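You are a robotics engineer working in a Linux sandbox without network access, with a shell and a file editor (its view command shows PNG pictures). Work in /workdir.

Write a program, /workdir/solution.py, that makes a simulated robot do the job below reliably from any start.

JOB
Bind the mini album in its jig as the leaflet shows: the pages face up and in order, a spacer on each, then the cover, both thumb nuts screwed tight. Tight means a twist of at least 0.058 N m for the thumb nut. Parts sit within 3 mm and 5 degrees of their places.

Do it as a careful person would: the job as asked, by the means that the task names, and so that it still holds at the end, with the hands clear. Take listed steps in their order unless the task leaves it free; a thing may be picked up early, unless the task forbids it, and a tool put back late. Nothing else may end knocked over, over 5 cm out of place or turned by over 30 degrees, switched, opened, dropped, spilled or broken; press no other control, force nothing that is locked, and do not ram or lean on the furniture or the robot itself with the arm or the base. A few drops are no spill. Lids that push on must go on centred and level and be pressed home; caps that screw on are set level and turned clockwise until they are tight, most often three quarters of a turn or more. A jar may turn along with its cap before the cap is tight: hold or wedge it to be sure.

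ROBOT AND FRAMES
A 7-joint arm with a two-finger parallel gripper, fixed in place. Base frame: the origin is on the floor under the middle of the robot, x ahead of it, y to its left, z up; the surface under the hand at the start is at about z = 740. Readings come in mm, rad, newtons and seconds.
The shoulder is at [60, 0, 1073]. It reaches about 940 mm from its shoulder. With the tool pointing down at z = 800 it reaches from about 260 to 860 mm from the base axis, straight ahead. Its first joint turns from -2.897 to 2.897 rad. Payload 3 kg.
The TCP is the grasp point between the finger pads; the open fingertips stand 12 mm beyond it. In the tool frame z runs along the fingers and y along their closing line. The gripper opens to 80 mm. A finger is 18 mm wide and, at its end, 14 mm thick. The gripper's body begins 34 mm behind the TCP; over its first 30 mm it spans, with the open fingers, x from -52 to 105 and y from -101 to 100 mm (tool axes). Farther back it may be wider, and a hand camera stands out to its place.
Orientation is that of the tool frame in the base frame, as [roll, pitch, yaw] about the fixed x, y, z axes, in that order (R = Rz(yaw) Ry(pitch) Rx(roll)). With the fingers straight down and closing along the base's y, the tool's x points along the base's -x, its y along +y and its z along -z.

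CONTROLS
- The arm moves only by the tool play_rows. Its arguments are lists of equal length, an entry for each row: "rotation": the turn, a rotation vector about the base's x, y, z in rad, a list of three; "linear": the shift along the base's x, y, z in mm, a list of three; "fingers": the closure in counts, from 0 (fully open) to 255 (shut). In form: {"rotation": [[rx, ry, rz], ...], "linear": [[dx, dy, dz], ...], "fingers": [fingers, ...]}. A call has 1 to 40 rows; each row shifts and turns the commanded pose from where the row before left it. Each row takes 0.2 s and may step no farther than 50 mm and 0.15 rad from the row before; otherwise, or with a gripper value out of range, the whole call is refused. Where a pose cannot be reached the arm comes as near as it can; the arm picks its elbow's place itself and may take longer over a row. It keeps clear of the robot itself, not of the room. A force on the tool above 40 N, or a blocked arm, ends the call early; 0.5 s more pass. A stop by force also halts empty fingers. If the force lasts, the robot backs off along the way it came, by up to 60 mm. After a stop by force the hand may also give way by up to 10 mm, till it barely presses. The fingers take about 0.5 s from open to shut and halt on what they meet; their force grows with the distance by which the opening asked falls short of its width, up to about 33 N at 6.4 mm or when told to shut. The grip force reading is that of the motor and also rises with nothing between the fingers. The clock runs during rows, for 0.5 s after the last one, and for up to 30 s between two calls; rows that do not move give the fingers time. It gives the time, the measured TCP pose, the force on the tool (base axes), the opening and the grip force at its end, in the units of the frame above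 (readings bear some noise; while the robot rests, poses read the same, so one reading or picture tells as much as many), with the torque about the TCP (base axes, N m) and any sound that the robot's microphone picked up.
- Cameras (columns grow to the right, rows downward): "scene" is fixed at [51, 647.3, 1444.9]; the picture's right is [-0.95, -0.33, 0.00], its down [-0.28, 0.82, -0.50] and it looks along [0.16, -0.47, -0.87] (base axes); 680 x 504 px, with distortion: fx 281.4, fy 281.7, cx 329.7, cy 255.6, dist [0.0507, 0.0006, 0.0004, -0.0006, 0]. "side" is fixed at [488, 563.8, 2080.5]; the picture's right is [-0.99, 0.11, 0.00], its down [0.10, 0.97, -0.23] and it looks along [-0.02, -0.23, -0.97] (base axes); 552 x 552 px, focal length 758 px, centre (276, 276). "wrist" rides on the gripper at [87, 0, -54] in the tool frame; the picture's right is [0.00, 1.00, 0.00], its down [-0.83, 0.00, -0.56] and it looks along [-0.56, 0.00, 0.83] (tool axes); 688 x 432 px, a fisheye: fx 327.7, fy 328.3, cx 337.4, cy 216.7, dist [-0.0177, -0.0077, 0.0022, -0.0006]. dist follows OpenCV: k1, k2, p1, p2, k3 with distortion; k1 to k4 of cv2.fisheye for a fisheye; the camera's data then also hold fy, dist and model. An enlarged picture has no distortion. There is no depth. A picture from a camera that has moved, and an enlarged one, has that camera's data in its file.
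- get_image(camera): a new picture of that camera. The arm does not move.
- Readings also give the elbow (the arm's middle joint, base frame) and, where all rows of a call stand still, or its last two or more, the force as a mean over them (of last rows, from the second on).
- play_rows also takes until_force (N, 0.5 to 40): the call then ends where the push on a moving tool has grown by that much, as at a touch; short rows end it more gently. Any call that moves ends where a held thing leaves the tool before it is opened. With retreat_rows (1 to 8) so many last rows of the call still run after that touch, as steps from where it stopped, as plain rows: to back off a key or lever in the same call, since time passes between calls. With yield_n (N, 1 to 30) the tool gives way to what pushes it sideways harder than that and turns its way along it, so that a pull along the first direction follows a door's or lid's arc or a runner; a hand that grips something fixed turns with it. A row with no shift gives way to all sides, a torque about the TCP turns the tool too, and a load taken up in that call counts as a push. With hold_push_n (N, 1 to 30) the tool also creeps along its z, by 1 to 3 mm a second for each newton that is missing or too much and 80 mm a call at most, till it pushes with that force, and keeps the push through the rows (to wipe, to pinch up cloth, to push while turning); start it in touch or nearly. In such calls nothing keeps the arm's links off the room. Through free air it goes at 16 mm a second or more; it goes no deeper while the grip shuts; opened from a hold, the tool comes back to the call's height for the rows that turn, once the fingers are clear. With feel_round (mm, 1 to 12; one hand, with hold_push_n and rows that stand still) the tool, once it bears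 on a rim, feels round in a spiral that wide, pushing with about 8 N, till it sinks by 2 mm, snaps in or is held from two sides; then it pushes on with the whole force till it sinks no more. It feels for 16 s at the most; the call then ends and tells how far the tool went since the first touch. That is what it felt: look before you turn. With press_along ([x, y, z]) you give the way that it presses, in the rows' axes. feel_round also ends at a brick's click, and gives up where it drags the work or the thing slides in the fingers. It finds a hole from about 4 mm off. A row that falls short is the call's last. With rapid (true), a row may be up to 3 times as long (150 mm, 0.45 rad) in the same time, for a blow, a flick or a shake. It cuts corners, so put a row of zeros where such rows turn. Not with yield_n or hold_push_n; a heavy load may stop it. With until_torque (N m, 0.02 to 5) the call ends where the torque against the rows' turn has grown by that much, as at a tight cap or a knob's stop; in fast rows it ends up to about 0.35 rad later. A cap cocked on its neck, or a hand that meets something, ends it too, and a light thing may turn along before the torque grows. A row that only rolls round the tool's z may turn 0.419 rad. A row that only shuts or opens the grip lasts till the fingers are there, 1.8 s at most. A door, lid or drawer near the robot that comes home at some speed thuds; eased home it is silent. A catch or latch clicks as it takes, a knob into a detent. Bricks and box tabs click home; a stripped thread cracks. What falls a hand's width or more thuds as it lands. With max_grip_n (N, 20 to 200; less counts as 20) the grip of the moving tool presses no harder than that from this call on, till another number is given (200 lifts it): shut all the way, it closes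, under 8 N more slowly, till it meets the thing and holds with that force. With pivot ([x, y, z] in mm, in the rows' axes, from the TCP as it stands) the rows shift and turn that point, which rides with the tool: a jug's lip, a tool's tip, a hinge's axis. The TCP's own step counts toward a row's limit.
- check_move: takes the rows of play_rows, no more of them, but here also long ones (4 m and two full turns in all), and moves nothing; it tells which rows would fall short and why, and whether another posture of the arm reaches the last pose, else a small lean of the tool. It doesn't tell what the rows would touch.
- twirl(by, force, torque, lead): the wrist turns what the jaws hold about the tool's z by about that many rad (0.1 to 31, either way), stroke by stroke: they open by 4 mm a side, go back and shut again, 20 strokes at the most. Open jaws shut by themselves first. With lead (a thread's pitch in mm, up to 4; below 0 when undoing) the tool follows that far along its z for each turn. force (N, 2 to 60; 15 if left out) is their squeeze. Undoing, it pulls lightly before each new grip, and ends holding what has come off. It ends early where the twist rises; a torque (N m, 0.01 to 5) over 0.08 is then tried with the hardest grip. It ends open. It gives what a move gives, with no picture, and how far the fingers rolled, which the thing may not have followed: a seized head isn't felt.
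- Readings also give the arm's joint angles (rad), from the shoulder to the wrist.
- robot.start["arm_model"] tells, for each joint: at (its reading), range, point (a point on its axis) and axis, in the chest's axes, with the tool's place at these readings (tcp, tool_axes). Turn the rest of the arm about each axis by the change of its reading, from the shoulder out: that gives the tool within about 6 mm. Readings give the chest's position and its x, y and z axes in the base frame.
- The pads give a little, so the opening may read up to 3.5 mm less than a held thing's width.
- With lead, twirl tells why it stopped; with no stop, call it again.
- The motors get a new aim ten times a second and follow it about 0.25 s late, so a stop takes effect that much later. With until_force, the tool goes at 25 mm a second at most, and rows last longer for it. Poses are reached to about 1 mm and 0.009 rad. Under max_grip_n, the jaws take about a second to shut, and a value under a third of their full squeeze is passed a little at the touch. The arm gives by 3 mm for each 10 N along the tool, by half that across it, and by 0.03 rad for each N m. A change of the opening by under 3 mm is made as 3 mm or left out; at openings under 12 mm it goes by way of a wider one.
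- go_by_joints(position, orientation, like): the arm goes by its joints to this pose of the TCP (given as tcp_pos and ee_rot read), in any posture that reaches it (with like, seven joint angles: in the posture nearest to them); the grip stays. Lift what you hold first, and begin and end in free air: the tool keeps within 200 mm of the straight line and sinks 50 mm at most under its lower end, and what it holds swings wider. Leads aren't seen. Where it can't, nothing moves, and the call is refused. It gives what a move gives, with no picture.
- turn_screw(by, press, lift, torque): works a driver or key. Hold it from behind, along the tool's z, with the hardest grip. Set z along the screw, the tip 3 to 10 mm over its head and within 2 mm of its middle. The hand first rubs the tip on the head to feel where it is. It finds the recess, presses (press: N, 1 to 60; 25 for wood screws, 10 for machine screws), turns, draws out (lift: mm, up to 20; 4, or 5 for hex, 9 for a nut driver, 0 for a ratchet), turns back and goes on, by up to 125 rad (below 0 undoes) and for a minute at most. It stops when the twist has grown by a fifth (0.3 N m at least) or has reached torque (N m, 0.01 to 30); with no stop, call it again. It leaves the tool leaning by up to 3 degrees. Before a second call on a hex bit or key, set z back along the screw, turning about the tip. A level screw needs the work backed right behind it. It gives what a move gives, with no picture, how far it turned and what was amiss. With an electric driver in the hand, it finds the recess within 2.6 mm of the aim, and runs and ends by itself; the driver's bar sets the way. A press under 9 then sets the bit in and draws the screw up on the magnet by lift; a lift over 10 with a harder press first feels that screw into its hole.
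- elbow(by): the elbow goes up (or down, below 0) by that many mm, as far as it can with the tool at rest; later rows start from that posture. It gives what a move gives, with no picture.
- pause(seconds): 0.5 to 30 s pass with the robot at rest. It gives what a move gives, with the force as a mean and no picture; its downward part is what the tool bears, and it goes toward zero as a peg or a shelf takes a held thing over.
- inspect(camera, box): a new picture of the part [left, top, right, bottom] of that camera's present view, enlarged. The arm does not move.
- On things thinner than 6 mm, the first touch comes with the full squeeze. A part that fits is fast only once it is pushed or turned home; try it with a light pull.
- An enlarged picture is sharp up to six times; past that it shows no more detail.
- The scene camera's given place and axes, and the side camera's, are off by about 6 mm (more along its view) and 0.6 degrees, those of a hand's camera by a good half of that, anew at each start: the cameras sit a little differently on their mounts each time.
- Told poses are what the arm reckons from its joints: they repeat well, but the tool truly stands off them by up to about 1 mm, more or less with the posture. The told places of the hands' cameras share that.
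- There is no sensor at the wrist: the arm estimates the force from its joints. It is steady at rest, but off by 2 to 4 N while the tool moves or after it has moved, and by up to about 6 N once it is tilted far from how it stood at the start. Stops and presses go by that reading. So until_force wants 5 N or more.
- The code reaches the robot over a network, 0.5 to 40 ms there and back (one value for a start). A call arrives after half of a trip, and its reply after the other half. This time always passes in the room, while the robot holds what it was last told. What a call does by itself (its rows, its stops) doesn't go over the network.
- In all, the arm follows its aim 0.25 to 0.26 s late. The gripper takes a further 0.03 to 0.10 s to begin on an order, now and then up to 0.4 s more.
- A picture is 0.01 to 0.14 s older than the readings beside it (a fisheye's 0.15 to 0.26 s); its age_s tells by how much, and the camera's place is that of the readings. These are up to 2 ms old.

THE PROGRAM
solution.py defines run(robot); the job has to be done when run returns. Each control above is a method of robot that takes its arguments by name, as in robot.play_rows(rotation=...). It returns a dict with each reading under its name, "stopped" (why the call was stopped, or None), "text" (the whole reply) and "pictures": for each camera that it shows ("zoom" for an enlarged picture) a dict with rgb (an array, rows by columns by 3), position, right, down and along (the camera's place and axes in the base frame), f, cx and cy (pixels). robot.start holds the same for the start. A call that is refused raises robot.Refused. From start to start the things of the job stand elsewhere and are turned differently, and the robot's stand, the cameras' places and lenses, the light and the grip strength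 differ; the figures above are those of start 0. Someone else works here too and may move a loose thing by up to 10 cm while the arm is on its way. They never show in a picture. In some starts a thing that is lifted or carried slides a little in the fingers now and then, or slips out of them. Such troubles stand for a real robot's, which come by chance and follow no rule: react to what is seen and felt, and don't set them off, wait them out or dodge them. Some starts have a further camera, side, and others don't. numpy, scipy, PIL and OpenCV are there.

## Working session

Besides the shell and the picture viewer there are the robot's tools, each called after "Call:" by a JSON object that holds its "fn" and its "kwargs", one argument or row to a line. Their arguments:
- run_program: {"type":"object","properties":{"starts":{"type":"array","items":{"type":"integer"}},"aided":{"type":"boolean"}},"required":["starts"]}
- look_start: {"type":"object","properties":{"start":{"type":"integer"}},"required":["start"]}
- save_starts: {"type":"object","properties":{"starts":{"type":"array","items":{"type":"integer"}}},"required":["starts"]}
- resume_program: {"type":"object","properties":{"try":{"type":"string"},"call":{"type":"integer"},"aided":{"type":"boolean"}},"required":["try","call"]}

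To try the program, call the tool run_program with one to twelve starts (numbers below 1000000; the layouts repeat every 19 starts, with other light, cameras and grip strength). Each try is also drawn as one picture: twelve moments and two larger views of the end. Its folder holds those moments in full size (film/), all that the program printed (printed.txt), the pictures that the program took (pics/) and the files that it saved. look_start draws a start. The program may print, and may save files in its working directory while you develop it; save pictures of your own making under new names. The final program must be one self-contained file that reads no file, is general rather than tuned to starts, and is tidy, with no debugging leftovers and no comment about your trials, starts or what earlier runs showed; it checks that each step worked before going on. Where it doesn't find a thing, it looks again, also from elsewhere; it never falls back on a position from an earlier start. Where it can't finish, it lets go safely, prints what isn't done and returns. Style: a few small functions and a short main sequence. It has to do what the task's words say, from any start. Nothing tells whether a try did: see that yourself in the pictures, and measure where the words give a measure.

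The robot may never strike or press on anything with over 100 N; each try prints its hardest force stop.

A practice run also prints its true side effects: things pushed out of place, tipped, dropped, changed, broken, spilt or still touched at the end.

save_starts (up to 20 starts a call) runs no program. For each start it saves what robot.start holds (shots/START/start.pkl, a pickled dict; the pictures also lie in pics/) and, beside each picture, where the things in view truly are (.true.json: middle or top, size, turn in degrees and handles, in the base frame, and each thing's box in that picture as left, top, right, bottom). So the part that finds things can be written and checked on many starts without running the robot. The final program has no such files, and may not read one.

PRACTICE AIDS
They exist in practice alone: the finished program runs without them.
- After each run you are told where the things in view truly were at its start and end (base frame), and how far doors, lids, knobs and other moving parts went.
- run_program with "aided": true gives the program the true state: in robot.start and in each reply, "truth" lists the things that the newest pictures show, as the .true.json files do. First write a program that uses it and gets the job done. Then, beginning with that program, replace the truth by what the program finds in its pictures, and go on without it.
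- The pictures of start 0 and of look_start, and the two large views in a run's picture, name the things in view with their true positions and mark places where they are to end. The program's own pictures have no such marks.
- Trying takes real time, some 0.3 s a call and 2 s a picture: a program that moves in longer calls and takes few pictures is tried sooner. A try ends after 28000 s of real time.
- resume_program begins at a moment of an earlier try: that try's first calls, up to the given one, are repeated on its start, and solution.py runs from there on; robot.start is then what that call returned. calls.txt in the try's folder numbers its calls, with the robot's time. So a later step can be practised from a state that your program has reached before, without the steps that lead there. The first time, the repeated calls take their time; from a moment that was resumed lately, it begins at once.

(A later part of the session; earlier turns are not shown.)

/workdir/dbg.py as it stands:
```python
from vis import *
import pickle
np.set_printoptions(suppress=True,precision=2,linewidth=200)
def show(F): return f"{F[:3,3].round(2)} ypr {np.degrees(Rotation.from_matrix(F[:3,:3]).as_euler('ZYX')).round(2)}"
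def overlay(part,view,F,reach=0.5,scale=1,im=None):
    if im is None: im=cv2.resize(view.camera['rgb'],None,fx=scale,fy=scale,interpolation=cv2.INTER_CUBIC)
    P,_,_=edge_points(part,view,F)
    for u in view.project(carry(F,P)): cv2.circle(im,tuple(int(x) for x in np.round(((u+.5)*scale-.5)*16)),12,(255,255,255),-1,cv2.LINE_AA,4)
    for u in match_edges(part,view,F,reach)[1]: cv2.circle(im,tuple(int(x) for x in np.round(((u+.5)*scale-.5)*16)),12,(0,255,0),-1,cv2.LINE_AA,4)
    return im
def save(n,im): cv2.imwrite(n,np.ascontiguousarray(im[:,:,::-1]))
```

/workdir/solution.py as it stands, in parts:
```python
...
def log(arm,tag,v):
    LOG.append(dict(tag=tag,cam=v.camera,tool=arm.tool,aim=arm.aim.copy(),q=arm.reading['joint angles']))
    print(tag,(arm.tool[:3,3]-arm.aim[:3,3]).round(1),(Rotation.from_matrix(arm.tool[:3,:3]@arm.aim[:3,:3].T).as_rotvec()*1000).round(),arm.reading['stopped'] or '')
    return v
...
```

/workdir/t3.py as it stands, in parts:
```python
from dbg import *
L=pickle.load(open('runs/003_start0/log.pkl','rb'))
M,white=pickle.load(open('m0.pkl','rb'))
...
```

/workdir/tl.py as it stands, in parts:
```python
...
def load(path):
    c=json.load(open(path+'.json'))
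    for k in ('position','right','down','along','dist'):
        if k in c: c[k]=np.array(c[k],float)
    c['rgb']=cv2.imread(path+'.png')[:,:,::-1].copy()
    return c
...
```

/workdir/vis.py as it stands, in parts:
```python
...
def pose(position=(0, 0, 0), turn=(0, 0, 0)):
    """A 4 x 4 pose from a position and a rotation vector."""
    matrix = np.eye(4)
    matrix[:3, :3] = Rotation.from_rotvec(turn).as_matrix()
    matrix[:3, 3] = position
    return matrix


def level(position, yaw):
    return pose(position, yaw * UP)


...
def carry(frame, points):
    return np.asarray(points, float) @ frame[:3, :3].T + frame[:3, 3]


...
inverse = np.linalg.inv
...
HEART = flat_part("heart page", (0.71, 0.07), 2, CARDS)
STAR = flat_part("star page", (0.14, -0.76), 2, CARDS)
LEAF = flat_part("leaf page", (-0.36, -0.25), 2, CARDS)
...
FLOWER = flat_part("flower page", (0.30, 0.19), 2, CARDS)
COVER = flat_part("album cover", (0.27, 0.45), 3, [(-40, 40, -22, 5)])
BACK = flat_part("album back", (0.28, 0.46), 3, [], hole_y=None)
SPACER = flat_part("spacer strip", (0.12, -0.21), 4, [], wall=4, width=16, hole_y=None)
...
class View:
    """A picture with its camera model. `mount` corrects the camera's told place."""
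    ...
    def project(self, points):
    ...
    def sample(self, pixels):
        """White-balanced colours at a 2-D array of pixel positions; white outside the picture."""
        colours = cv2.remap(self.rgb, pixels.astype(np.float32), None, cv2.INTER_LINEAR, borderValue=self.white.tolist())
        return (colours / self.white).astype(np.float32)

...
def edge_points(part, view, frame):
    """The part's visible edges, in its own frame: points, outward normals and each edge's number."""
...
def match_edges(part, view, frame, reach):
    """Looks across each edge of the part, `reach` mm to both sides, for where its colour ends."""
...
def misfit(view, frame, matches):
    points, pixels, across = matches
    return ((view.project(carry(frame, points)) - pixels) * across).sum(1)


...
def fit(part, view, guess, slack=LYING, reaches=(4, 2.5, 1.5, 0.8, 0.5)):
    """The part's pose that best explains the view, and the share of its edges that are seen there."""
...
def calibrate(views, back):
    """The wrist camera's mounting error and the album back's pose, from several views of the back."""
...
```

```bash
cd /workdir; cat > t4.py <<'E'
from dbg import *
for s,tr in ((0,(559,329,-45)),(3,(213,528,0)),(9,(258,-489,-135)),(11,(528,-213,-90))):
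    B,L=pickle.load(open(f'runs/006_start{s}/log.pkl','rb'))
    white=View(L[0]['cam']).white
    T=level([tr[0],tr[1],759],np.radians(tr[2]))
    vs=[View(l['cam'],white=white) for l in L if l['tag']=='cal']
    M,Bk,res=calibrate(vs,B); print(s,'mount',show(M),'| back-truth',show(inverse(T)@Bk),np.array(res))
    vq=[View(l['cam'],M,white=white) for l in L if l['tag']=='quick']
    for v,w in zip(vs,vq):
        F,q=fit(BACK,v,Bk,np.array([30,30,30,1,1,1])); G,q=fit(BACK,w,Bk,np.array([30,30,30,1,1,1])); print('   ',show(inverse(T)@F),round(q,2),'    quick',show(inverse(T)@G))
E
python3 t4.py
```

```text
0 mount [-2.05 -2.49  2.23] ypr [-0.07 -0.49 -0.18] | back-truth [ 0.13 -0.35 -1.17] ypr [-0.09 -0.54  0.47] [0.36 0.48 0.77 0.72 0.42 0.17 0.22]
    [ 0.34 -0.66 -1.07] ypr [-0.05 -0.08  0.25] 0.98     quick [1.01 0.17 0.12] ypr [-0.06 -0.2   0.56]
    [-0.38 -0.19 -1.85] ypr [-0.09 -0.22  0.02] 0.91     quick [-0.2  -0.16 -2.08] ypr [-0.2  -0.36 -0.16]
    [ 0.54 -0.7  -0.72] ypr [-0.06 -0.15  0.45] 0.97     quick [ 0.82 -0.71 -0.47] ypr [-0.36  0.02  0.31]
    [ 0.1   0.1  -0.61] ypr [ 0.15 -0.53 -0.19] 0.94     quick [ 0.39  0.05 -0.73] ypr [-0.05 -0.62 -0.31]
    [ 0.   -0.36 -0.56] ypr [-0.22 -0.57 -0.28] 0.96     quick [-0.63  0.67 -0.59] ypr [-0.38 -0.8  -0.02]
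    [ 0.42 -0.33 -1.21] ypr [-0.05 -0.27 -0.2 ] 0.9     quick [ 1.66  0.21 -1.61] ypr [-0.11 -0.54 -0.45]
    [ 0.15 -0.23 -1.28] ypr [-0.07 -0.36 -0.1 ] 0.92     quick [-0.14  0.34  0.  ] ypr [-0.04 -0.45  0.56]
3 mount [ 0.02  2.49 -1.44] ypr [ 0.29 -0.08 -0.02] | back-truth [ 0.39 -0.25  0.07] ypr [-0.08  0.03  0.06] [0.27 0.32 0.13 0.17 0.38 0.14 0.28]
    [ 0.28 -0.37  0.  ] ypr [-0.08 -0.02 -0.19] 0.98     quick [0.34 0.58 0.71] ypr [-0.1  -0.15  0.4 ]
    [ 0.32 -0.18 -0.07] ypr [-0.1   0.04  0.16] 0.88     quick [1.96 0.11 0.39] ypr [-0.13  0.05 -0.04]
    [ 0.16 -0.22  0.01] ypr [-0.13 -0.32  0.22] 0.97     quick [ 0.19 -0.07  0.09] ypr [-0.07 -0.02  0.04]
    [ 0.15 -0.19  0.2 ] ypr [-0.   -0.17 -0.04] 0.95     quick [ 0.29 -0.2   0.25] ypr [-0.34 -0.21  0.03]
    [ 0.15 -0.35  0.13] ypr [-0.15 -0.27 -0.25] 0.97     quick [ 0.22 -0.18  0.63] ypr [-0.36 -0.26 -0.02]
    [ 1.19 -0.26 -0.16] ypr [-0.08  0.46  0.02] 0.96     quick [ 1.02 -1.09  0.56] ypr [-0.06 -0.08  0.03]
    [ 0.43 -0.18  0.12] ypr [-0.1  -0.01 -0.05] 0.89     quick [ 0.48 -0.02 -0.52] ypr [-0.09 -0.05  0.11]
9 mount [-0.72  0.32 -3.08] ypr [ 0.27  0.04 -0.06] | back-truth [ 0.03 -0.48 -0.32] ypr [ 0.   -0.12  0.2 ] [0.2  0.35 0.19 0.19 0.33 0.19 0.19]
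    [-0.01 -0.57 -0.35] ypr [-0.04 -0.12  0.12] 0.97     quick [-0.26  0.53 -1.95] ypr [-0.03 -0.12  0.41]
    [-0.08 -0.5  -0.56] ypr [-0.02  0.11  1.02] 0.9     quick [-0.14 -0.38 -1.97] ypr [1.02 0.09 0.15]
    [ 0.02 -0.54 -0.34] ypr [-0.02 -0.08  0.1 ] 0.97     quick [ 0.34 -1.62  0.44] ypr [-0.55  0.14 -0.08]
    [-0.11 -0.41 -0.25] ypr [ 0.05 -0.2  -0.18] 0.97     quick [-0.78 -0.84 -0.34] ypr [-0.96 -0.2  -0.27]
    [-0.04 -0.59 -0.21] ypr [-0.07 -0.19 -0.3 ] 0.96     quick [0.07 0.81 0.09] ypr [-0.6  -0.3   0.82]
    [ 0.14 -0.35 -0.3 ] ypr [ 0.02 -0.1  -0.45] 0.93     quick [ 2.69 -1.87 -0.19] ypr [ 0.05 -1.01 -0.63]
    [ 0.09 -0.45 -0.32] ypr [-0.   -0.18  0.25] 0.93     quick [ 0.03 -0.26 -0.38] ypr [-0.05 -0.18  0.23]
11 mount [-1.55  1.61 -2.64] ypr [-0.01  0.37 -0.09] | back-truth [ 0.38 -0.26 -0.07] ypr [-0.09 -0.06  0.03] [0.15 0.13 0.19 0.43 0.16 0.24 0.25]
    [ 0.37 -0.26 -0.14] ypr [-0.12 -0.2   0.04] 0.96     quick [ 0.34  0.44 -2.05] ypr [-0.13 -0.3   0.51]
    [ 0.3  -0.25 -0.31] ypr [-0.13  0.17 -0.46] 0.93     quick [ 0.3  -0.85 -1.22] ypr [ 1.02  0.01 -0.21]
    [ 0.5  -0.23  0.05] ypr [-0.06 -0.01  0.05] 0.97     quick [-0.3  -1.3  -0.34] ypr [-0.73 -0.12  0.11]
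    [ 0.17 -0.12 -0.06] ypr [-0.04 -0.11  0.07] 0.94     quick [ 0.29 -0.17  0.06] ypr [-0.49 -0.18  0.26]
    [ 0.11 -0.28  0.  ] ypr [-0.13 -0.16 -0.16] 0.96     quick [ 1.23 -0.24  0.06] ypr [-0.16 -0.18 -0.19]
    [ 1.47 -0.23 -0.34] ypr [-0.08  0.63  0.31] 0.93     quick [ 2.33 -1.43  0.17] ypr [-0.11 -0.48 -0.53]
    [ 0.36 -0.42  0.03] ypr [-0.08 -0.19  0.68] 0.93     quick [ 0.72 -0.44 -2.44] ypr [-0.15 -0.13  0.19]
```

```bash
cd /workdir; cat > t5.py <<'E'
from dbg import *
ims=[]
for s,tr in ((0,(559,329,-45)),(3,(213,528,0)),(9,(258,-489,-135)),(11,(528,-213,-90))):
    B,L=pickle.load(open(f'runs/006_start{s}/log.pkl','rb'))
    white=View(L[0]['cam']).white
    C=[l for l in L if l['tag']=='cal']
    vs=[View(l['cam'],white=white) for l in C]
    M,Bk,res=calibrate(vs,B)
    print(show(inverse(C[0]['tool'])@vs[0].told),[ (inverse(c['tool'])@v.told)[:3,3].round(1).tolist() for c,v in zip(C,vs)])
    Y,Z=np.meshgrid(np.arange(-60,60,0.1),np.arange(15,-18,-0.1))
    P=np.dstack([0*Y+9,Y,Z])
    im=vs[0].sample(vs[0].project(carry(C[0]['tool'],P)))
    im=np.clip(im**0.6*230,0,255).astype(np.uint8)
    im=np.hstack([im[:,:260],im[:,-260:]]).copy()
    for z in (12,0,-12): im[int((15-z)*10),::3]=(255,0,0)
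    for x in (200,320,60,460): im[::3,x]=(255,0,0)
    ims.append(im)
save('v/a.png',np.vstack([np.hstack(ims[:2]),np.hstack(ims[2:])]))
E
python3 t5.py
```

```text
[ 86.32   0.52 -52.43] ypr [ 90.04  -0.01 -34.2 ] [[86.3, 0.5, -52.4], [86.5, -0.0, -52.3], [86.2, 0.6, -52.1], [86.6, 0.5, -52.3], [86.5, 0.2, -52.1], [86.6, 0.1, -52.2], [86.3, 0.1, -52.3]]
[ 86.5    0.41 -52.3 ] ypr [ 90.08  -0.   -34.22] [[86.5, 0.4, -52.3], [86.4, 0.5, -52.3], [86.4, 0.4, -52.0], [86.6, 0.1, -52.2], [86.7, 0.5, -52.1], [86.4, 0.3, -52.4], [86.1, 0.5, -52.5]]
[ 86.45   0.47 -52.33] ypr [ 90.02  -0.08 -34.19] [[86.5, 0.5, -52.3], [86.4, 0.3, -52.5], [86.6, 0.5, -52.3], [86.4, 0.2, -52.2], [86.4, 0.0, -52.2], [86.4, 0.2, -52.2], [86.2, 0.2, -52.5]]
[ 86.3    0.13 -52.4 ] ypr [ 90.07   0.01 -34.2 ] [[86.3, 0.1, -52.4], [86.3, 0.7, -52.1], [86.5, 0.2, -52.0], [86.2, 0.3, -52.1], [86.1, 0.4, -52.2], [86.6, 0.3, -52.1], [86.5, 0.2, -52.2]]
```

View /workdir/v/a.png

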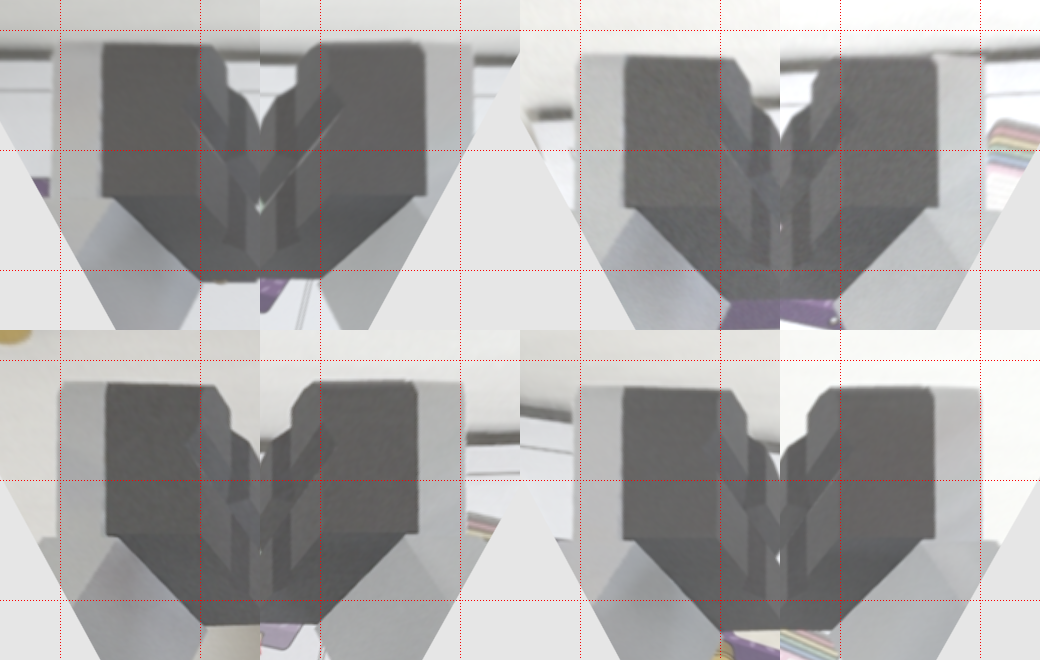

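```bash
cd /workdir; cat > t6.py <<'E'
from dbg import *
for s in (0,11):
    B,L=pickle.load(open(f'runs/006_start{s}/log.pkl','rb'))
    C0=pose([86.4,0.3,-52.3])@np.block([[Rotation.from_euler('ZYX',[90.05,0,-34.2],degrees=True).as_matrix(),np.zeros((3,1))],[np.zeros((1,3)),np.ones((1,1))]])
    for l in L:
        v=View(l['cam']); T=v.told@inverse(C0)
        f=lambda D:(D[:3,3].round(2),(Rotation.from_matrix(D[:3,:3]).as_rotvec()*1000).round(1))
        print(l['tag'],'camtool vs told',*f(inverse(l['tool'])@T),'  camtool vs aim',*f(inverse(l['aim'])@T))
E
python3 t6.py
```

```text
over camtool vs told [0.32 0.06 0.06] [-0.8  0.6 -0.5]   camtool vs aim [0.08 0.27 0.04] [-2.2  1.8  2.2]
over camtool vs told [-0.04  0.26 -0.07] [ 0.1 -0.5 -1.7]   camtool vs aim [0.31 0.19 0.53] [-1.7  1.7  4.5]
quick camtool vs told [-0.05  0.23 -0.06] [ 0.4  0.7 -0.4]   camtool vs aim [ 0.02 -0.26  0.04] [-1.4  2.8  3.8]
cal camtool vs told [-0.08  0.23 -0.13] [ 0.2  0.1 -0.3]   camtool vs aim [ 0.06 -0.05  0.17] [-1.6  2.2  3.9]
quick camtool vs told [ 0.03 -0.04 -0.02] [-0.   0.  -0.6]   camtool vs aim [ 0.73 -0.32  0.58] [-0.6 -4.8 -2.4]
cal camtool vs told [ 0.11 -0.1  -0.02] [-0.2  0.1 -2.3]   camtool vs aim [ 0.53 -0.24  0.48] [-0.8 -4.8  0.9]
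quick camtool vs told [-0.13  0.26  0.23] [-0.1 -0.2 -0.3]   camtool vs aim [-0.39 -0.38  0.55] [-1.9  2.8  4.8]
cal camtool vs told [-0.21  0.36  0.16] [ 0.  -0.5 -1.1]   camtool vs aim [-0.41  0.15  0.39] [-0.9  2.5  2.2]
quick camtool vs told [ 0.18  0.31 -0.01] [-0.9 -0.6 -0.9]   camtool vs aim [-0.37  0.16  0.05] [-2.6  0.1  0.7]
cal camtool vs told [ 0.2   0.31 -0.05] [ 0.5 -0.  -1.2]   camtool vs aim [-0.19  0.27  0.15] [-2.4 -0.  -1.3]
quick camtool vs told [-0.08  0.2   0.08] [-0.5 -1.7 -0.2]   camtool vs aim [-0.35  0.36  0.03] [-1.  -4.7 -0.6]
cal camtool vs told [0.14 0.08 0.24] [-0.8  0.5 -1.3]   camtool vs aim [-0.37  0.28  0.22] [ 1.9 -4.1 -0.4]
quick camtool vs told [0.41 0.11 0.04] [ 0.5  0.1 -0.8]   camtool vs aim [-0.36  0.33  0.24] [-0.3 -2.2  2.9]
cal camtool vs told [ 0.22 -0.03  0.09] [-1.1 -0.2 -1.3]   camtool vs aim [ 0.08 -0.03  0.19] [-3.  -0.5  1.3]
quick camtool vs told [-0.05  0.09  0.02] [ 0.3  0.2 -0.7]   camtool vs aim [-0.61  0.09 -0.39] [-3.6 -0.2  2. ]
cal camtool vs told [-0.05 -0.04 -0.  ] [-1.  -0.  -1.4]   camtool vs aim [-0.12  0.18 -0.  ] [-2.9 -0.3  1.3]
native camtool vs told [-0.05 -0.03 -0.  ] [-1.  -0.  -1.4]   camtool vs aim [-0.12  0.18 -0.  ] [-2.9 -0.4  1.3]
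over camtool vs told [-0.13 -0.01 -0.03] [ 0.4 -0.7 -1. ]   camtool vs aim [-0.   -0.02  0.16] [-3.2 -3.8  1.8]
over camtool vs told [-0.06  0.07  0.08] [ 1.2 -0.6  0.1]   camtool vs aim [0.04 0.27 0.08] [-0.8  4.4 -1.8]
quick camtool vs told [-0.04 -0.14 -0.15] [ 1.3 -0.6  1.3]   camtool vs aim [ 0.16 -0.24 -0.45] [-2.7 -0.6 -0.6]
cal camtool vs told [-0.1  -0.19 -0.1 ] [-0.2 -0.   0.4]   camtool vs aim [ 0.2   0.11 -0.4 ] [-2.2 -0.  -1.5]
quick camtool vs told [-0.13  0.06  0.04] [ 0.6  0.  -0.3]   camtool vs aim [-0.13  0.46  0.04] [-3.4  5.  -1.1]
cal camtool vs told [-0.15  0.28  0.12] [ 0.5 -1.2  1.2]   camtool vs aim [-0.15  0.58 -0.08] [-3.5  4.8  3.3]
quick camtool vs told [ 0.   -0.17  0.15] [ 0.4 -0.7 -1. ]   camtool vs aim [0.04 0.23 0.29] [-4.8  0.5 -1.6]
cal camtool vs told [ 0.06 -0.13  0.16] [-0.4 -1.3  0.3]   camtool vs aim [0.2  0.07 0.12] [-3.6  0.  -4. ]
quick camtool vs told [-0.14  0.07  0.07] [-0.1 -0.7 -1.1]   camtool vs aim [-0.25 -0.12 -0.14] [-0.5  1.5 -1.2]
cal camtool vs told [-0.28  0.02  0.12] [-1.  -1.3  0.5]   camtool vs aim [-0.25 -0.1  -0.17] [-0.9  1.3 -3.8]
quick camtool vs told [-0.32  0.16  0.11] [-1.5 -0.3  0.2]   camtool vs aim [-0.39  0.19 -0.5 ] [-1.1 -1.1 -2.3]
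cal camtool vs told [-0.31  0.12  0.14] [-0.9 -0.1  0.4]   camtool vs aim [-0.39  0.24 -0.43] [-0.4 -0.8 -2.1]
quick camtool vs told [-0.24  0.06  0.23] [-1.  -0.8 -1.2]   camtool vs aim [-0.34 -0.34 -0.17] [-1.7 -0.3  1.6]
cal camtool vs told [0.13 0.03 0.04] [ 0.3 -1.6 -0.1]   camtool vs aim [ 0.33 -0.27 -0.16] [-3.6  0.9  0.7]
quick camtool vs told [ 0.02 -0.12  0.04] [ 0.5 -1.6  0.3]   camtool vs aim [-0.38 -0.22  0.34] [-3.4  0.9  1.1]
cal camtool vs told [ 0.04 -0.07 -0.04] [ 0.5 -1.3 -0.3]   camtool vs aim [-0.16 -0.27 -0.04] [-3.4  1.2  0.5]
native camtool vs told [ 0.04 -0.07 -0.04] [ 0.5 -1.3 -0.3]   camtool vs aim [-0.16 -0.27 -0.04] [-3.4  1.2  0.5]
```

```bash
cd /workdir; cat > t7.py <<'E'
from dbg import *
import vis
L=pickle.load(open('runs/003_start0/log.pkl','rb'))
B,L6=pickle.load(open(f'runs/006_start0/log.pkl','rb'))
white=View(L6[0]['cam']).white
M=pose([-2.05,-2.49,2.23])
FREE=np.array([30,30,30,1,1,1])
def edge_offsets(part,v,F):
    P,N,num=edge_points(part,v,F); m=match_edges(part,v,F,1.0); r=-misfit(v,F,m)
    idx=[np.argmin(np.linalg.norm(P-p,axis=1)) for p in m[0]]
    per=((v.project(carry(F,P[idx]+0.1*N[idx]))-v.project(carry(F,P[idx])))*m[2]).sum(1)*10
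    return np.array([np.median((r/per)[num[idx]==k]) if (num[idx]==k).any() else np.nan for k in range(len(part.edges))])
ims=[]
for i,part in ((17,HEART),(25,STAR),(33,LEAF),(49,FLOWER),(57,COVER),(21,SPACER),(29,SPACER),(37,SPACER)):
    l=L[i]; T=pose(l['p'],Rotation.from_euler('xyz',l['rot']).as_rotvec())
    v=View(l['cam'],M,white); G=T@pose((0,0,6),(0,np.pi,0))
    F,q=fit(part,v,G,FREE,reaches=(5,4,3,2,1,1,.5)); print(part.name,show(inverse(G)@F),round(q,2),edge_offsets(part,v,F))
    ims.append(overlay(part,v,F))
save('v/a.png',np.hstack([ims[1],ims[4],ims[5]])[:,:])
E
python3 t7.py
```

```text
heart page [-0.73  0.93 -1.36] ypr [ 0.07 -0.38  0.37] 0.82 [-0.1  -0.03  0.01 -0.16 -0.23 -0.05 -0.38 -0.02 -0.26 -0.14 -0.26 -0.08  0.01 -0.35]
star page [-1.49  0.92 -0.74] ypr [ 0.43 -0.22 -0.08] 0.81 [-0.14 -0.03 -0.   -0.15 -0.17  0.01 -0.31 -0.02 -0.26 -0.05 -0.24 -0.05 -0.01 -0.28]
leaf page [-0.13  1.03 -1.2 ] ypr [ 0.28 -0.12  0.1 ] 0.79 [-0.1  -0.06 -0.   -0.15 -0.22 -0.18 -0.32 -0.03 -0.27 -0.1  -0.24 -0.09 -0.03 -0.28]
flower page [-1.66  0.93 -1.67] ypr [ 0.58 -4.01 -0.24] 0.83 [-0.07 -0.1   0.   -0.22 -0.18 -0.11 -0.39 -0.01 -0.2  -0.15 -0.24 -0.09  0.02 -0.25]
album cover [-1.38  0.99 -0.81] ypr [ 0.52 -0.23  0.21] 0.79 [-0.04 -0.08 -0.    0.06 -0.21  0.19 -0.49 -0.09 -0.05 -0.81]
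spacer strip [-1.67  1.09  1.6 ] ypr [ 0.17 -0.37  0.31] 0.86 [-0.   -0.   -0.    0.04]
spacer strip [-0.99  1.13  1.3 ] ypr [-0.06 -0.4  -0.8 ] 0.93 [ 0.  -0.   0.   0.1]
spacer strip [-1.84  0.89  1.17] ypr [ 0.24 -0.31  0.11] 0.91 [-0.01 -0.    0.    0.08]
```

View /workdir/v/a.png

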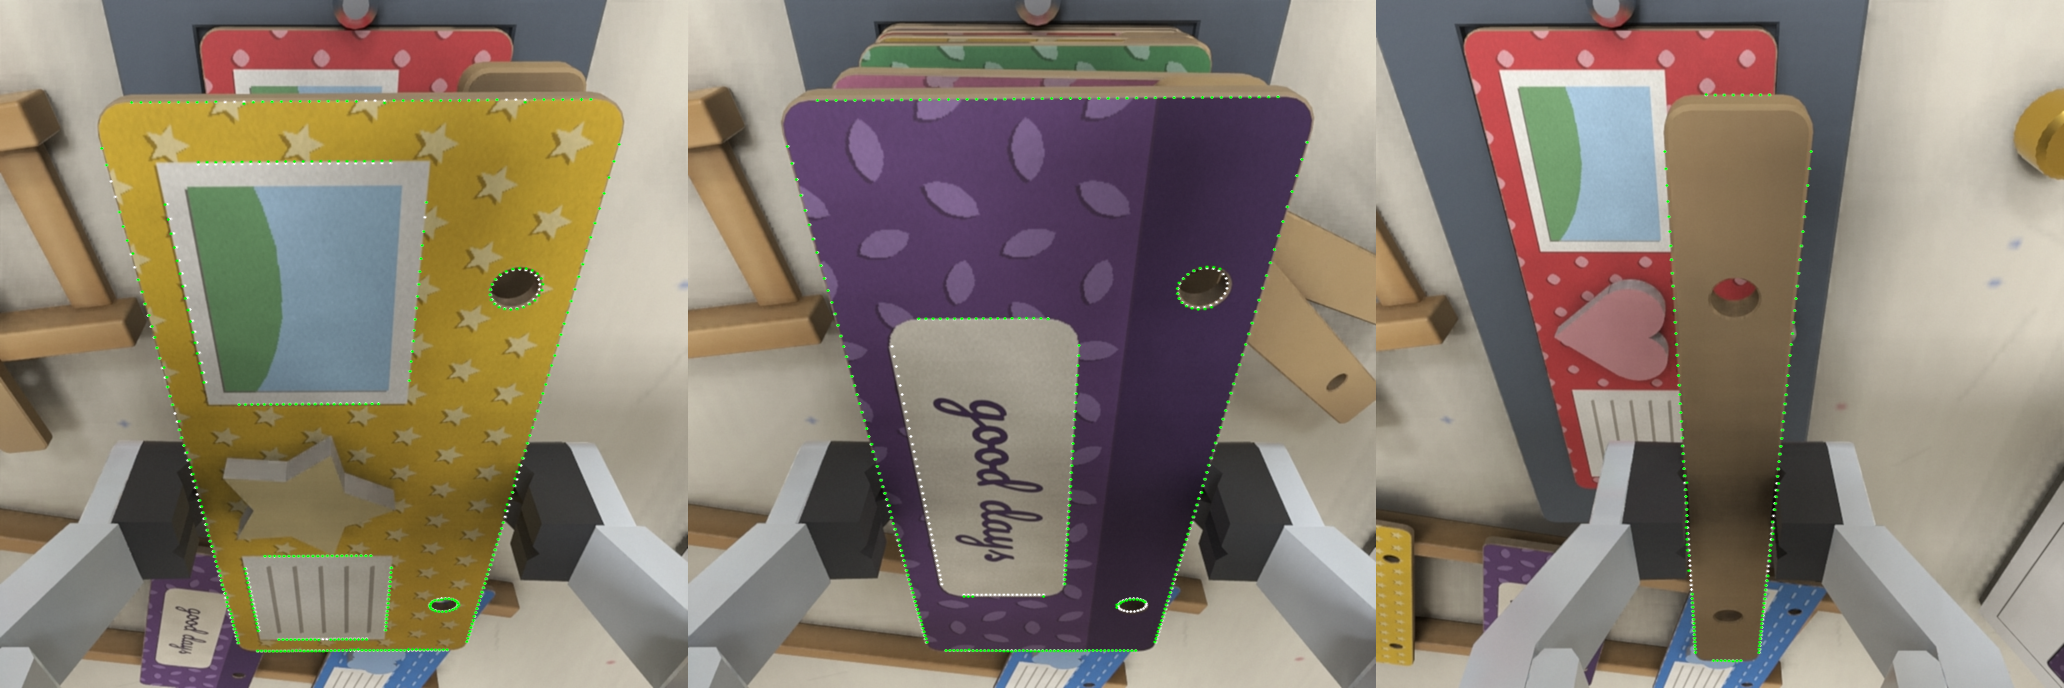

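```bash
cd /workdir && ls && cat vis.py && cat arm.py
```

```text
arm.py
colstat.py
dbg.py
explore1.py
explore2.py
explore3.py
m0.pkl
pics
runs
shots
solution.py
start0
t1.py
t2.py
t3.py
t4.py
t5.py
t6.py
t7.py
tl.py
v
vis.py
from collections import namedtuple

import cv2
import numpy as np
from scipy.ndimage import gaussian_filter1d
from scipy.optimize import least_squares
from scipy.spatial.transform import Rotation

UP = np.array([0.0, 0.0, 1.0])


def pose(position=(0, 0, 0), turn=(0, 0, 0)):
    """A 4 x 4 pose from a position and a rotation vector."""
    matrix = np.eye(4)
    matrix[:3, :3] = Rotation.from_rotvec(turn).as_matrix()
    matrix[:3, 3] = position
    return matrix


def level(position, yaw):
    return pose(position, yaw * UP)


def nudged(frame, change):
    return frame @ pose(change[:3], change[3:])


def carry(frame, points):
    return np.asarray(points, float) @ frame[:3, :3].T + frame[:3, 3]


def yaw_of(frame):
    return np.arctan2(frame[1, 0], frame[0, 0])


def tilt_of(frame):
    return np.arccos(min(1.0, abs(frame[2, 2])))


inverse = np.linalg.inv


def box_edge(left, right, low, high, step=2.0, corner=4.0):
    """Points along a rectangle's straight sides: rows of x, y and the outward normal."""
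    xs, ys = np.arange(left + corner, right - corner, step), np.arange(low + corner, high - corner, step / 2)
    xs, ys = xs + (left + right - xs[0] - xs[-1]) / 2, ys + (low + high - ys[0] - ys[-1]) / 2
    return [np.array([(x, low, 0, -1) for x in xs]), np.array([(x, high, 0, 1) for x in xs]),
            np.array([(left, y, -1, 0) for y in ys]), np.array([(right, y, 1, 0) for y in ys])]


def ring_edge(x, y, radius, count=24):
    angles = np.arange(count) * 2 * np.pi / count
    normals = np.c_[np.cos(angles), np.sin(angles)]
    return [np.c_[(x, y) + radius * normals, normals]]


def inward(edges):
    return [edge * (1, 1, -1, -1) for edge in edges]


Part = namedtuple("Part", "name colour length width thickness wall edges cards")


def holes(y):
    return inward(ring_edge(-45, y, 3.25) + ring_edge(45, y, 3.25))


def flat_part(name, colour, thickness, cards, wall=0, width=58, hole_y=21):
    edges = box_edge(-70, 70, -width / 2, width / 2)
    edges += holes(hole_y) if hole_y is not None else []
    for card in cards:
        edges += inward(box_edge(*card))
    return Part(name, np.array(colour), 140, width, thickness, wall, edges, cards)


CARDS = [(-63, -23, -23, 8), (23, 63, -23, 8)]
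HEART = flat_part("heart page", (0.71, 0.07), 2, CARDS)
STAR = flat_part("star page", (0.14, -0.76), 2, CARDS)
LEAF = flat_part("leaf page", (-0.36, -0.25), 2, CARDS)
BUTTERFLY = flat_part("butterfly page", (-0.40, 0.39), 2, CARDS)
FLOWER = flat_part("flower page", (0.30, 0.19), 2, CARDS)
COVER = flat_part("album cover", (0.27, 0.45), 3, [(-40, 40, -22, 5)])
BACK = flat_part("album back", (0.28, 0.46), 3, [], hole_y=None)
SPACER = flat_part("spacer strip", (0.12, -0.21), 4, [], wall=4, width=16, hole_y=None)
NUT = Part("thumb nut", np.array((0.19, -0.70)), 18, 18, 10.5, 10.5, ring_edge(0, 0, 9, 48), [])


class View:
    """A picture with its camera model. `mount` corrects the camera's told place."""

    def __init__(self, camera, mount=np.eye(4), white=None):
        self.camera, self.mount = camera, mount
        self.told = pose(camera["position"])
        self.told[:3, :3] = np.column_stack([camera["right"], camera["down"], camera["along"]])
        self.rgb = cv2.GaussianBlur(camera["rgb"].astype(np.float32), (0, 0), 0.7) + 8
        pixels = self.rgb[::4, ::4].reshape(-1, 3)
        pale = pixels[(pixels.min(1) > 0.65 * pixels.max(1)) & (pixels.max(1) < 258)]
        self.white = np.median(pale[pale.sum(1) >= np.percentile(pale.sum(1), 60)], 0) if white is None else white

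    @property
    def frame(self):
        return self.told @ self.mount

    def project(self, points):
        camera = self.camera
        x, y, z = np.moveaxis(carry(inverse(self.frame), points), -1, 0)
        k = camera.get("dist", np.zeros(5))
        if camera.get("model") == "fisheye":
            radius = np.hypot(x, y) + 1e-9
            angle = np.minimum(np.arctan2(radius, z), 1.5)
            scale = angle * np.polyval([*k[3::-1], 1], angle ** 2) / radius
            u, v = x * scale, y * scale
        else:
            u, v = np.clip(np.array([x, y]) / np.maximum(z, 1), -2, 2)
            r2 = u * u + v * v
            scale = np.polyval([k[4], k[1], k[0], 1], r2) + 2 * k[2] * v + 2 * k[3] * u
            u, v = u * scale + k[3] * r2, v * scale + k[2] * r2
        return np.stack([camera["cx"] + camera["f"] * u, camera["cy"] + camera.get("fy", camera["f"]) * v], -1) - 0.5

    def sample(self, pixels):
        """White-balanced colours at a 2-D array of pixel positions; white outside the picture."""
        colours = cv2.remap(self.rgb, pixels.astype(np.float32), None, cv2.INTER_LINEAR, borderValue=self.white.tolist())
        return (colours / self.white).astype(np.float32)

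    def plan(self, centre, reach, step):
        """The level plane through `centre` as seen from above: its points and their colours."""
        ticks = np.arange(-reach, reach + step, step)
        x, y = np.meshgrid(ticks, ticks)
        points = centre + np.dstack([x, y, 0 * x])
        return points, self.sample(self.project(points))


def likeness(colours, colour):
    """How much each colour has this hue and saturation (log R/G, log B/G), from 0 to 1."""
    logs = np.log(colours)
    ratio = (logs[..., 0] - logs[..., 1] + 1j * (logs[..., 2] - logs[..., 1])) / complex(*colour)
    strength = np.clip((abs(ratio) - 0.35) / 0.35, 0, 1) * np.clip((2.0 - abs(ratio)) / 0.5, 0, 1)
    return (strength * np.exp(-(np.angle(ratio) / 0.3) ** 4)).astype(np.float32)


def edge_points(part, view, frame):
    """The part's visible edges, in its own frame: points, outward normals and each edge's number."""
    rows = np.vstack(part.edges)
    points, normals = np.c_[rows[:, :2], 0 * rows[:, 0]], np.c_[rows[:, 2:], 0 * rows[:, 0]]
    eye = carry(inverse(frame), view.frame[:3, 3])
    points[((eye - points) * normals).sum(1) > 0, 2] = -part.wall
    return points, normals, np.repeat(np.arange(len(part.edges)), [len(edge) for edge in part.edges])


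def match_edges(part, view, frame, reach):
    """Looks across each edge of the part, `reach` mm to both sides, for where its colour ends."""
    points, normals, numbers = edge_points(part, view, frame)
    pixels = view.project(carry(frame, points))
    along = view.project(carry(frame, points + 0.1 * np.cross(UP, normals))) - pixels
    outward = view.project(carry(frame, points + 0.1 * normals)) - pixels
    across = along[:, ::-1] * (1, -1) / (np.linalg.norm(along, axis=1, keepdims=True) + 1e-9)
    per_mm = 10 * (across * outward).sum(1)
    across *= np.sign(per_mm)[:, None]
    span = np.maximum(reach * abs(per_mm), 2.0)
    offsets = np.arange(-np.ceil(span.max()) - 3, np.ceil(span.max()) + 3.1, 0.5)
    colours = view.sample(pixels[:, None] + offsets[:, None] * across[:, None])
    for number in range(len(part.edges)):
        colours[numbers == number] = gaussian_filter1d(colours[numbers == number], 0.7, axis=0)
    like = likeness(colours, part.colour)
    ending = np.clip(np.roll(like, 4, 1) - np.roll(like, -4, 1), 0, 1) * (abs(offsets) <= span[:, None])
    score = ending * np.linalg.norm(np.gradient(colours, axis=1), axis=2)
    best = np.clip(score.argmax(1), 1, len(offsets) - 2)
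    rows = np.arange(len(best))
    before, peak, after = (score[rows, best + k] for k in (-1, 0, 1))
    shift = offsets[best] + 0.25 * (after - before) / np.maximum(2 * peak - before - after, 1e-9)
    found = (ending[rows, best] > 0.35) & (before > 0) & (after > 0)
    return points[found], (pixels + shift[:, None] * across)[found], across[found]


def misfit(view, frame, matches):
    points, pixels, across = matches
    return ((view.project(carry(frame, points)) - pixels) * across).sum(1)


LYING = np.array([30, 30, 30, 0.01, 0.01, 1])


def fit(part, view, guess, slack=LYING, reaches=(4, 2.5, 1.5, 0.8, 0.5)):
    """The part's pose that best explains the view, and the share of its edges that are seen there."""
    change = np.zeros(6)
    for reach in reaches:
        matches = match_edges(part, view, nudged(guess, change), reach)
        change = least_squares(lambda c: np.r_[misfit(view, nudged(guess, c), matches), c / slack], change,
                               loss="cauchy", f_scale=max(0.7, reach), x_scale=[1, 1, 1, 0.01, 0.01, 0.01],
                               max_nfev=15).x
    frame = nudged(guess, change)
    return frame, np.sum(abs(misfit(view, frame, matches)) < 1.2) / sum(map(len, part.edges))


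def calibrate(views, back):
    """The wrist camera's mounting error and the album back's pose, from several views of the back."""
    frames = [fit(BACK, view, back, reaches=(10, 6, 4, 2, 1))[0] for view in views]
    matches = [match_edges(BACK, view, frame, 0.5) for view, frame in zip(views, frames)]

    def errors(x):
        for view in views:
            view.mount = pose(x[:3], x[3:6])
        return np.concatenate([misfit(view, nudged(back, x[6:]), m) for view, m in zip(views, matches)])

    best = least_squares(errors, np.zeros(12), loss="soft_l1", x_scale=[1, 1, 1, 0.01, 0.01, 0.01] * 2)
    return pose(best.x[:3], best.x[3:6]), nudged(back, best.x[6:]), [np.median(abs(misfit(view, nudged(back, best.x[6:]), m))) for view, m in zip(views, matches)]


def stencil(part, yaw, step):
    """A filter that gives 1 where the part's colour fills the part's shape and nothing around it."""
    ticks = np.arange(-1, 1.001, 1 / np.ceil((np.hypot(part.length, part.width) / 2 + 8) / step))
    ticks = ticks * (len(ticks) // 2) * step
    spot = (ticks[None] + 1j * ticks[:, None]) * np.exp(-1j * yaw)
    x, y = spot.real, spot.imag
    outside = abs(spot) - 9 if part is NUT else np.maximum(abs(x) - part.length / 2, abs(y) - part.width / 2)
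    for left, right, low, high in part.cards:
        outside[(x > left) & (x < right) & (y > low) & (y < high)] = 3
    own, other = outside < 0, (outside > 1) & (outside < 7)
    return (own / own.sum() - other / other.sum()).astype(np.float32)


def search(part, view, centre, reach, step=2.0, count=1):
    """The best places for the part, lying level at the height of `centre`: (score, pose), best first."""
    points, colours = view.plan(centre, reach, step)
    like = likeness(colours, part.colour)
    yaws = [0.0] if part is NUT else np.radians(np.arange(0, 360 if part.cards else 180, 4))
    scores = np.array([cv2.filter2D(like, -1, stencil(part, yaw, step), borderType=cv2.BORDER_CONSTANT) for yaw in yaws])
    best, found = scores.max(0), []
    for _ in range(count):
        row, column = np.unravel_index(best.argmax(), best.shape)
        place = level(points[row, column], yaws[scores[:, row, column].argmax()])
        found.append((best[row, column], place))
        x, y, _ = np.moveaxis(carry(inverse(place), points), -1, 0)
        best[(abs(x) < part.length * 0.7) & (abs(y) < part.width * 0.7)] = -1
    return found


def hand_over(frame, offset=(0, 0, 0)):
    """The tool pose with the fingers pointing at the face of `frame` and closing along its y."""
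    return frame @ pose(offset, (0, np.pi, 0))


class Arm:
    """Keeps track of the commanded pose, the fingers and the wrist camera's mounting error."""

    def __init__(self, robot):
        self.robot, self.reading = robot, robot.start
        self.aim, self.fingers, self.mount = self.tool, 0, np.eye(4)

    @property
    def tool(self):
        return pose(self.reading["tcp_pos"], Rotation.from_euler("xyz", self.reading["ee_rot"]).as_rotvec())

    def play(self, poses, **options):
        """One row for each pose. The robot rounds rows, so what is rounded off goes into the next."""
        for first in range(0, len(poses), 40):
            shifts, turns = [], []
            for target in poses[first:first + 40]:
                shifts.append(np.round(target[:3, 3] - self.aim[:3, 3], 1))
                turns.append(np.round(Rotation.from_matrix(target[:3, :3] @ self.aim[:3, :3].T).as_rotvec(), 3))
                position = self.aim[:3, 3] + shifts[-1]
                self.aim = pose(turn=turns[-1]) @ self.aim
                self.aim[:3, 3] = position
            self.reading = self.robot.play_rows(rotation=np.array(turns).tolist(), linear=np.array(shifts).tolist(),
                                                fingers=[self.fingers] * len(turns), **options)
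            if self.reading["stopped"]:
                self.aim = self.tool
                return False
        return True

    def move(self, *targets, step=35, rest=0, **options):
        poses, start = [], self.aim
        for target in targets:
            poses += path(start, target, step)
            start = target
        return self.play(poses + [start] * rest, **options)

    def look(self, box=None):
        if box is None:
            return View(self.robot.get_image(camera="wrist")["pictures"]["wrist"], self.mount)
        return View(self.robot.inspect(camera="wrist", box=box)["pictures"]["zoom"], self.mount)


def wrap(angle):
    return (angle + np.pi) % (2 * np.pi) - np.pi


def wrist_twist(tool):
    """About how far the last joint stands from the middle of its range at this tool pose."""
    return wrap(yaw_of(tool) + np.pi - np.arctan2(tool[1, 3], tool[0, 3] - 60) - np.pi / 4)


def path(start, end, step):
    """Poses along a straight line, turning the way that stays within the wrist's range."""
    shift = end[:3, 3] - start[:3, 3]
    spin = wrap(yaw_of(end) - yaw_of(start))
    spin += 2 * np.pi * np.round((wrist_twist(end) - wrist_twist(start) - spin) / (2 * np.pi))
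    lean = Rotation.from_matrix((pose(turn=spin * UP) @ start)[:3, :3].T @ end[:3, :3]).as_rotvec()
    count = int(np.ceil(max(np.linalg.norm(shift) / step, (abs(spin) + np.linalg.norm(lean)) / 0.14, 1)))
    poses = []
    for part in np.arange(1, count + 1) / count:
        poses.append(pose(turn=part * spin * UP) @ start @ pose(turn=part * lean))
        poses[-1][:3, 3] = start[:3, 3] + part * shift
    return poses
```

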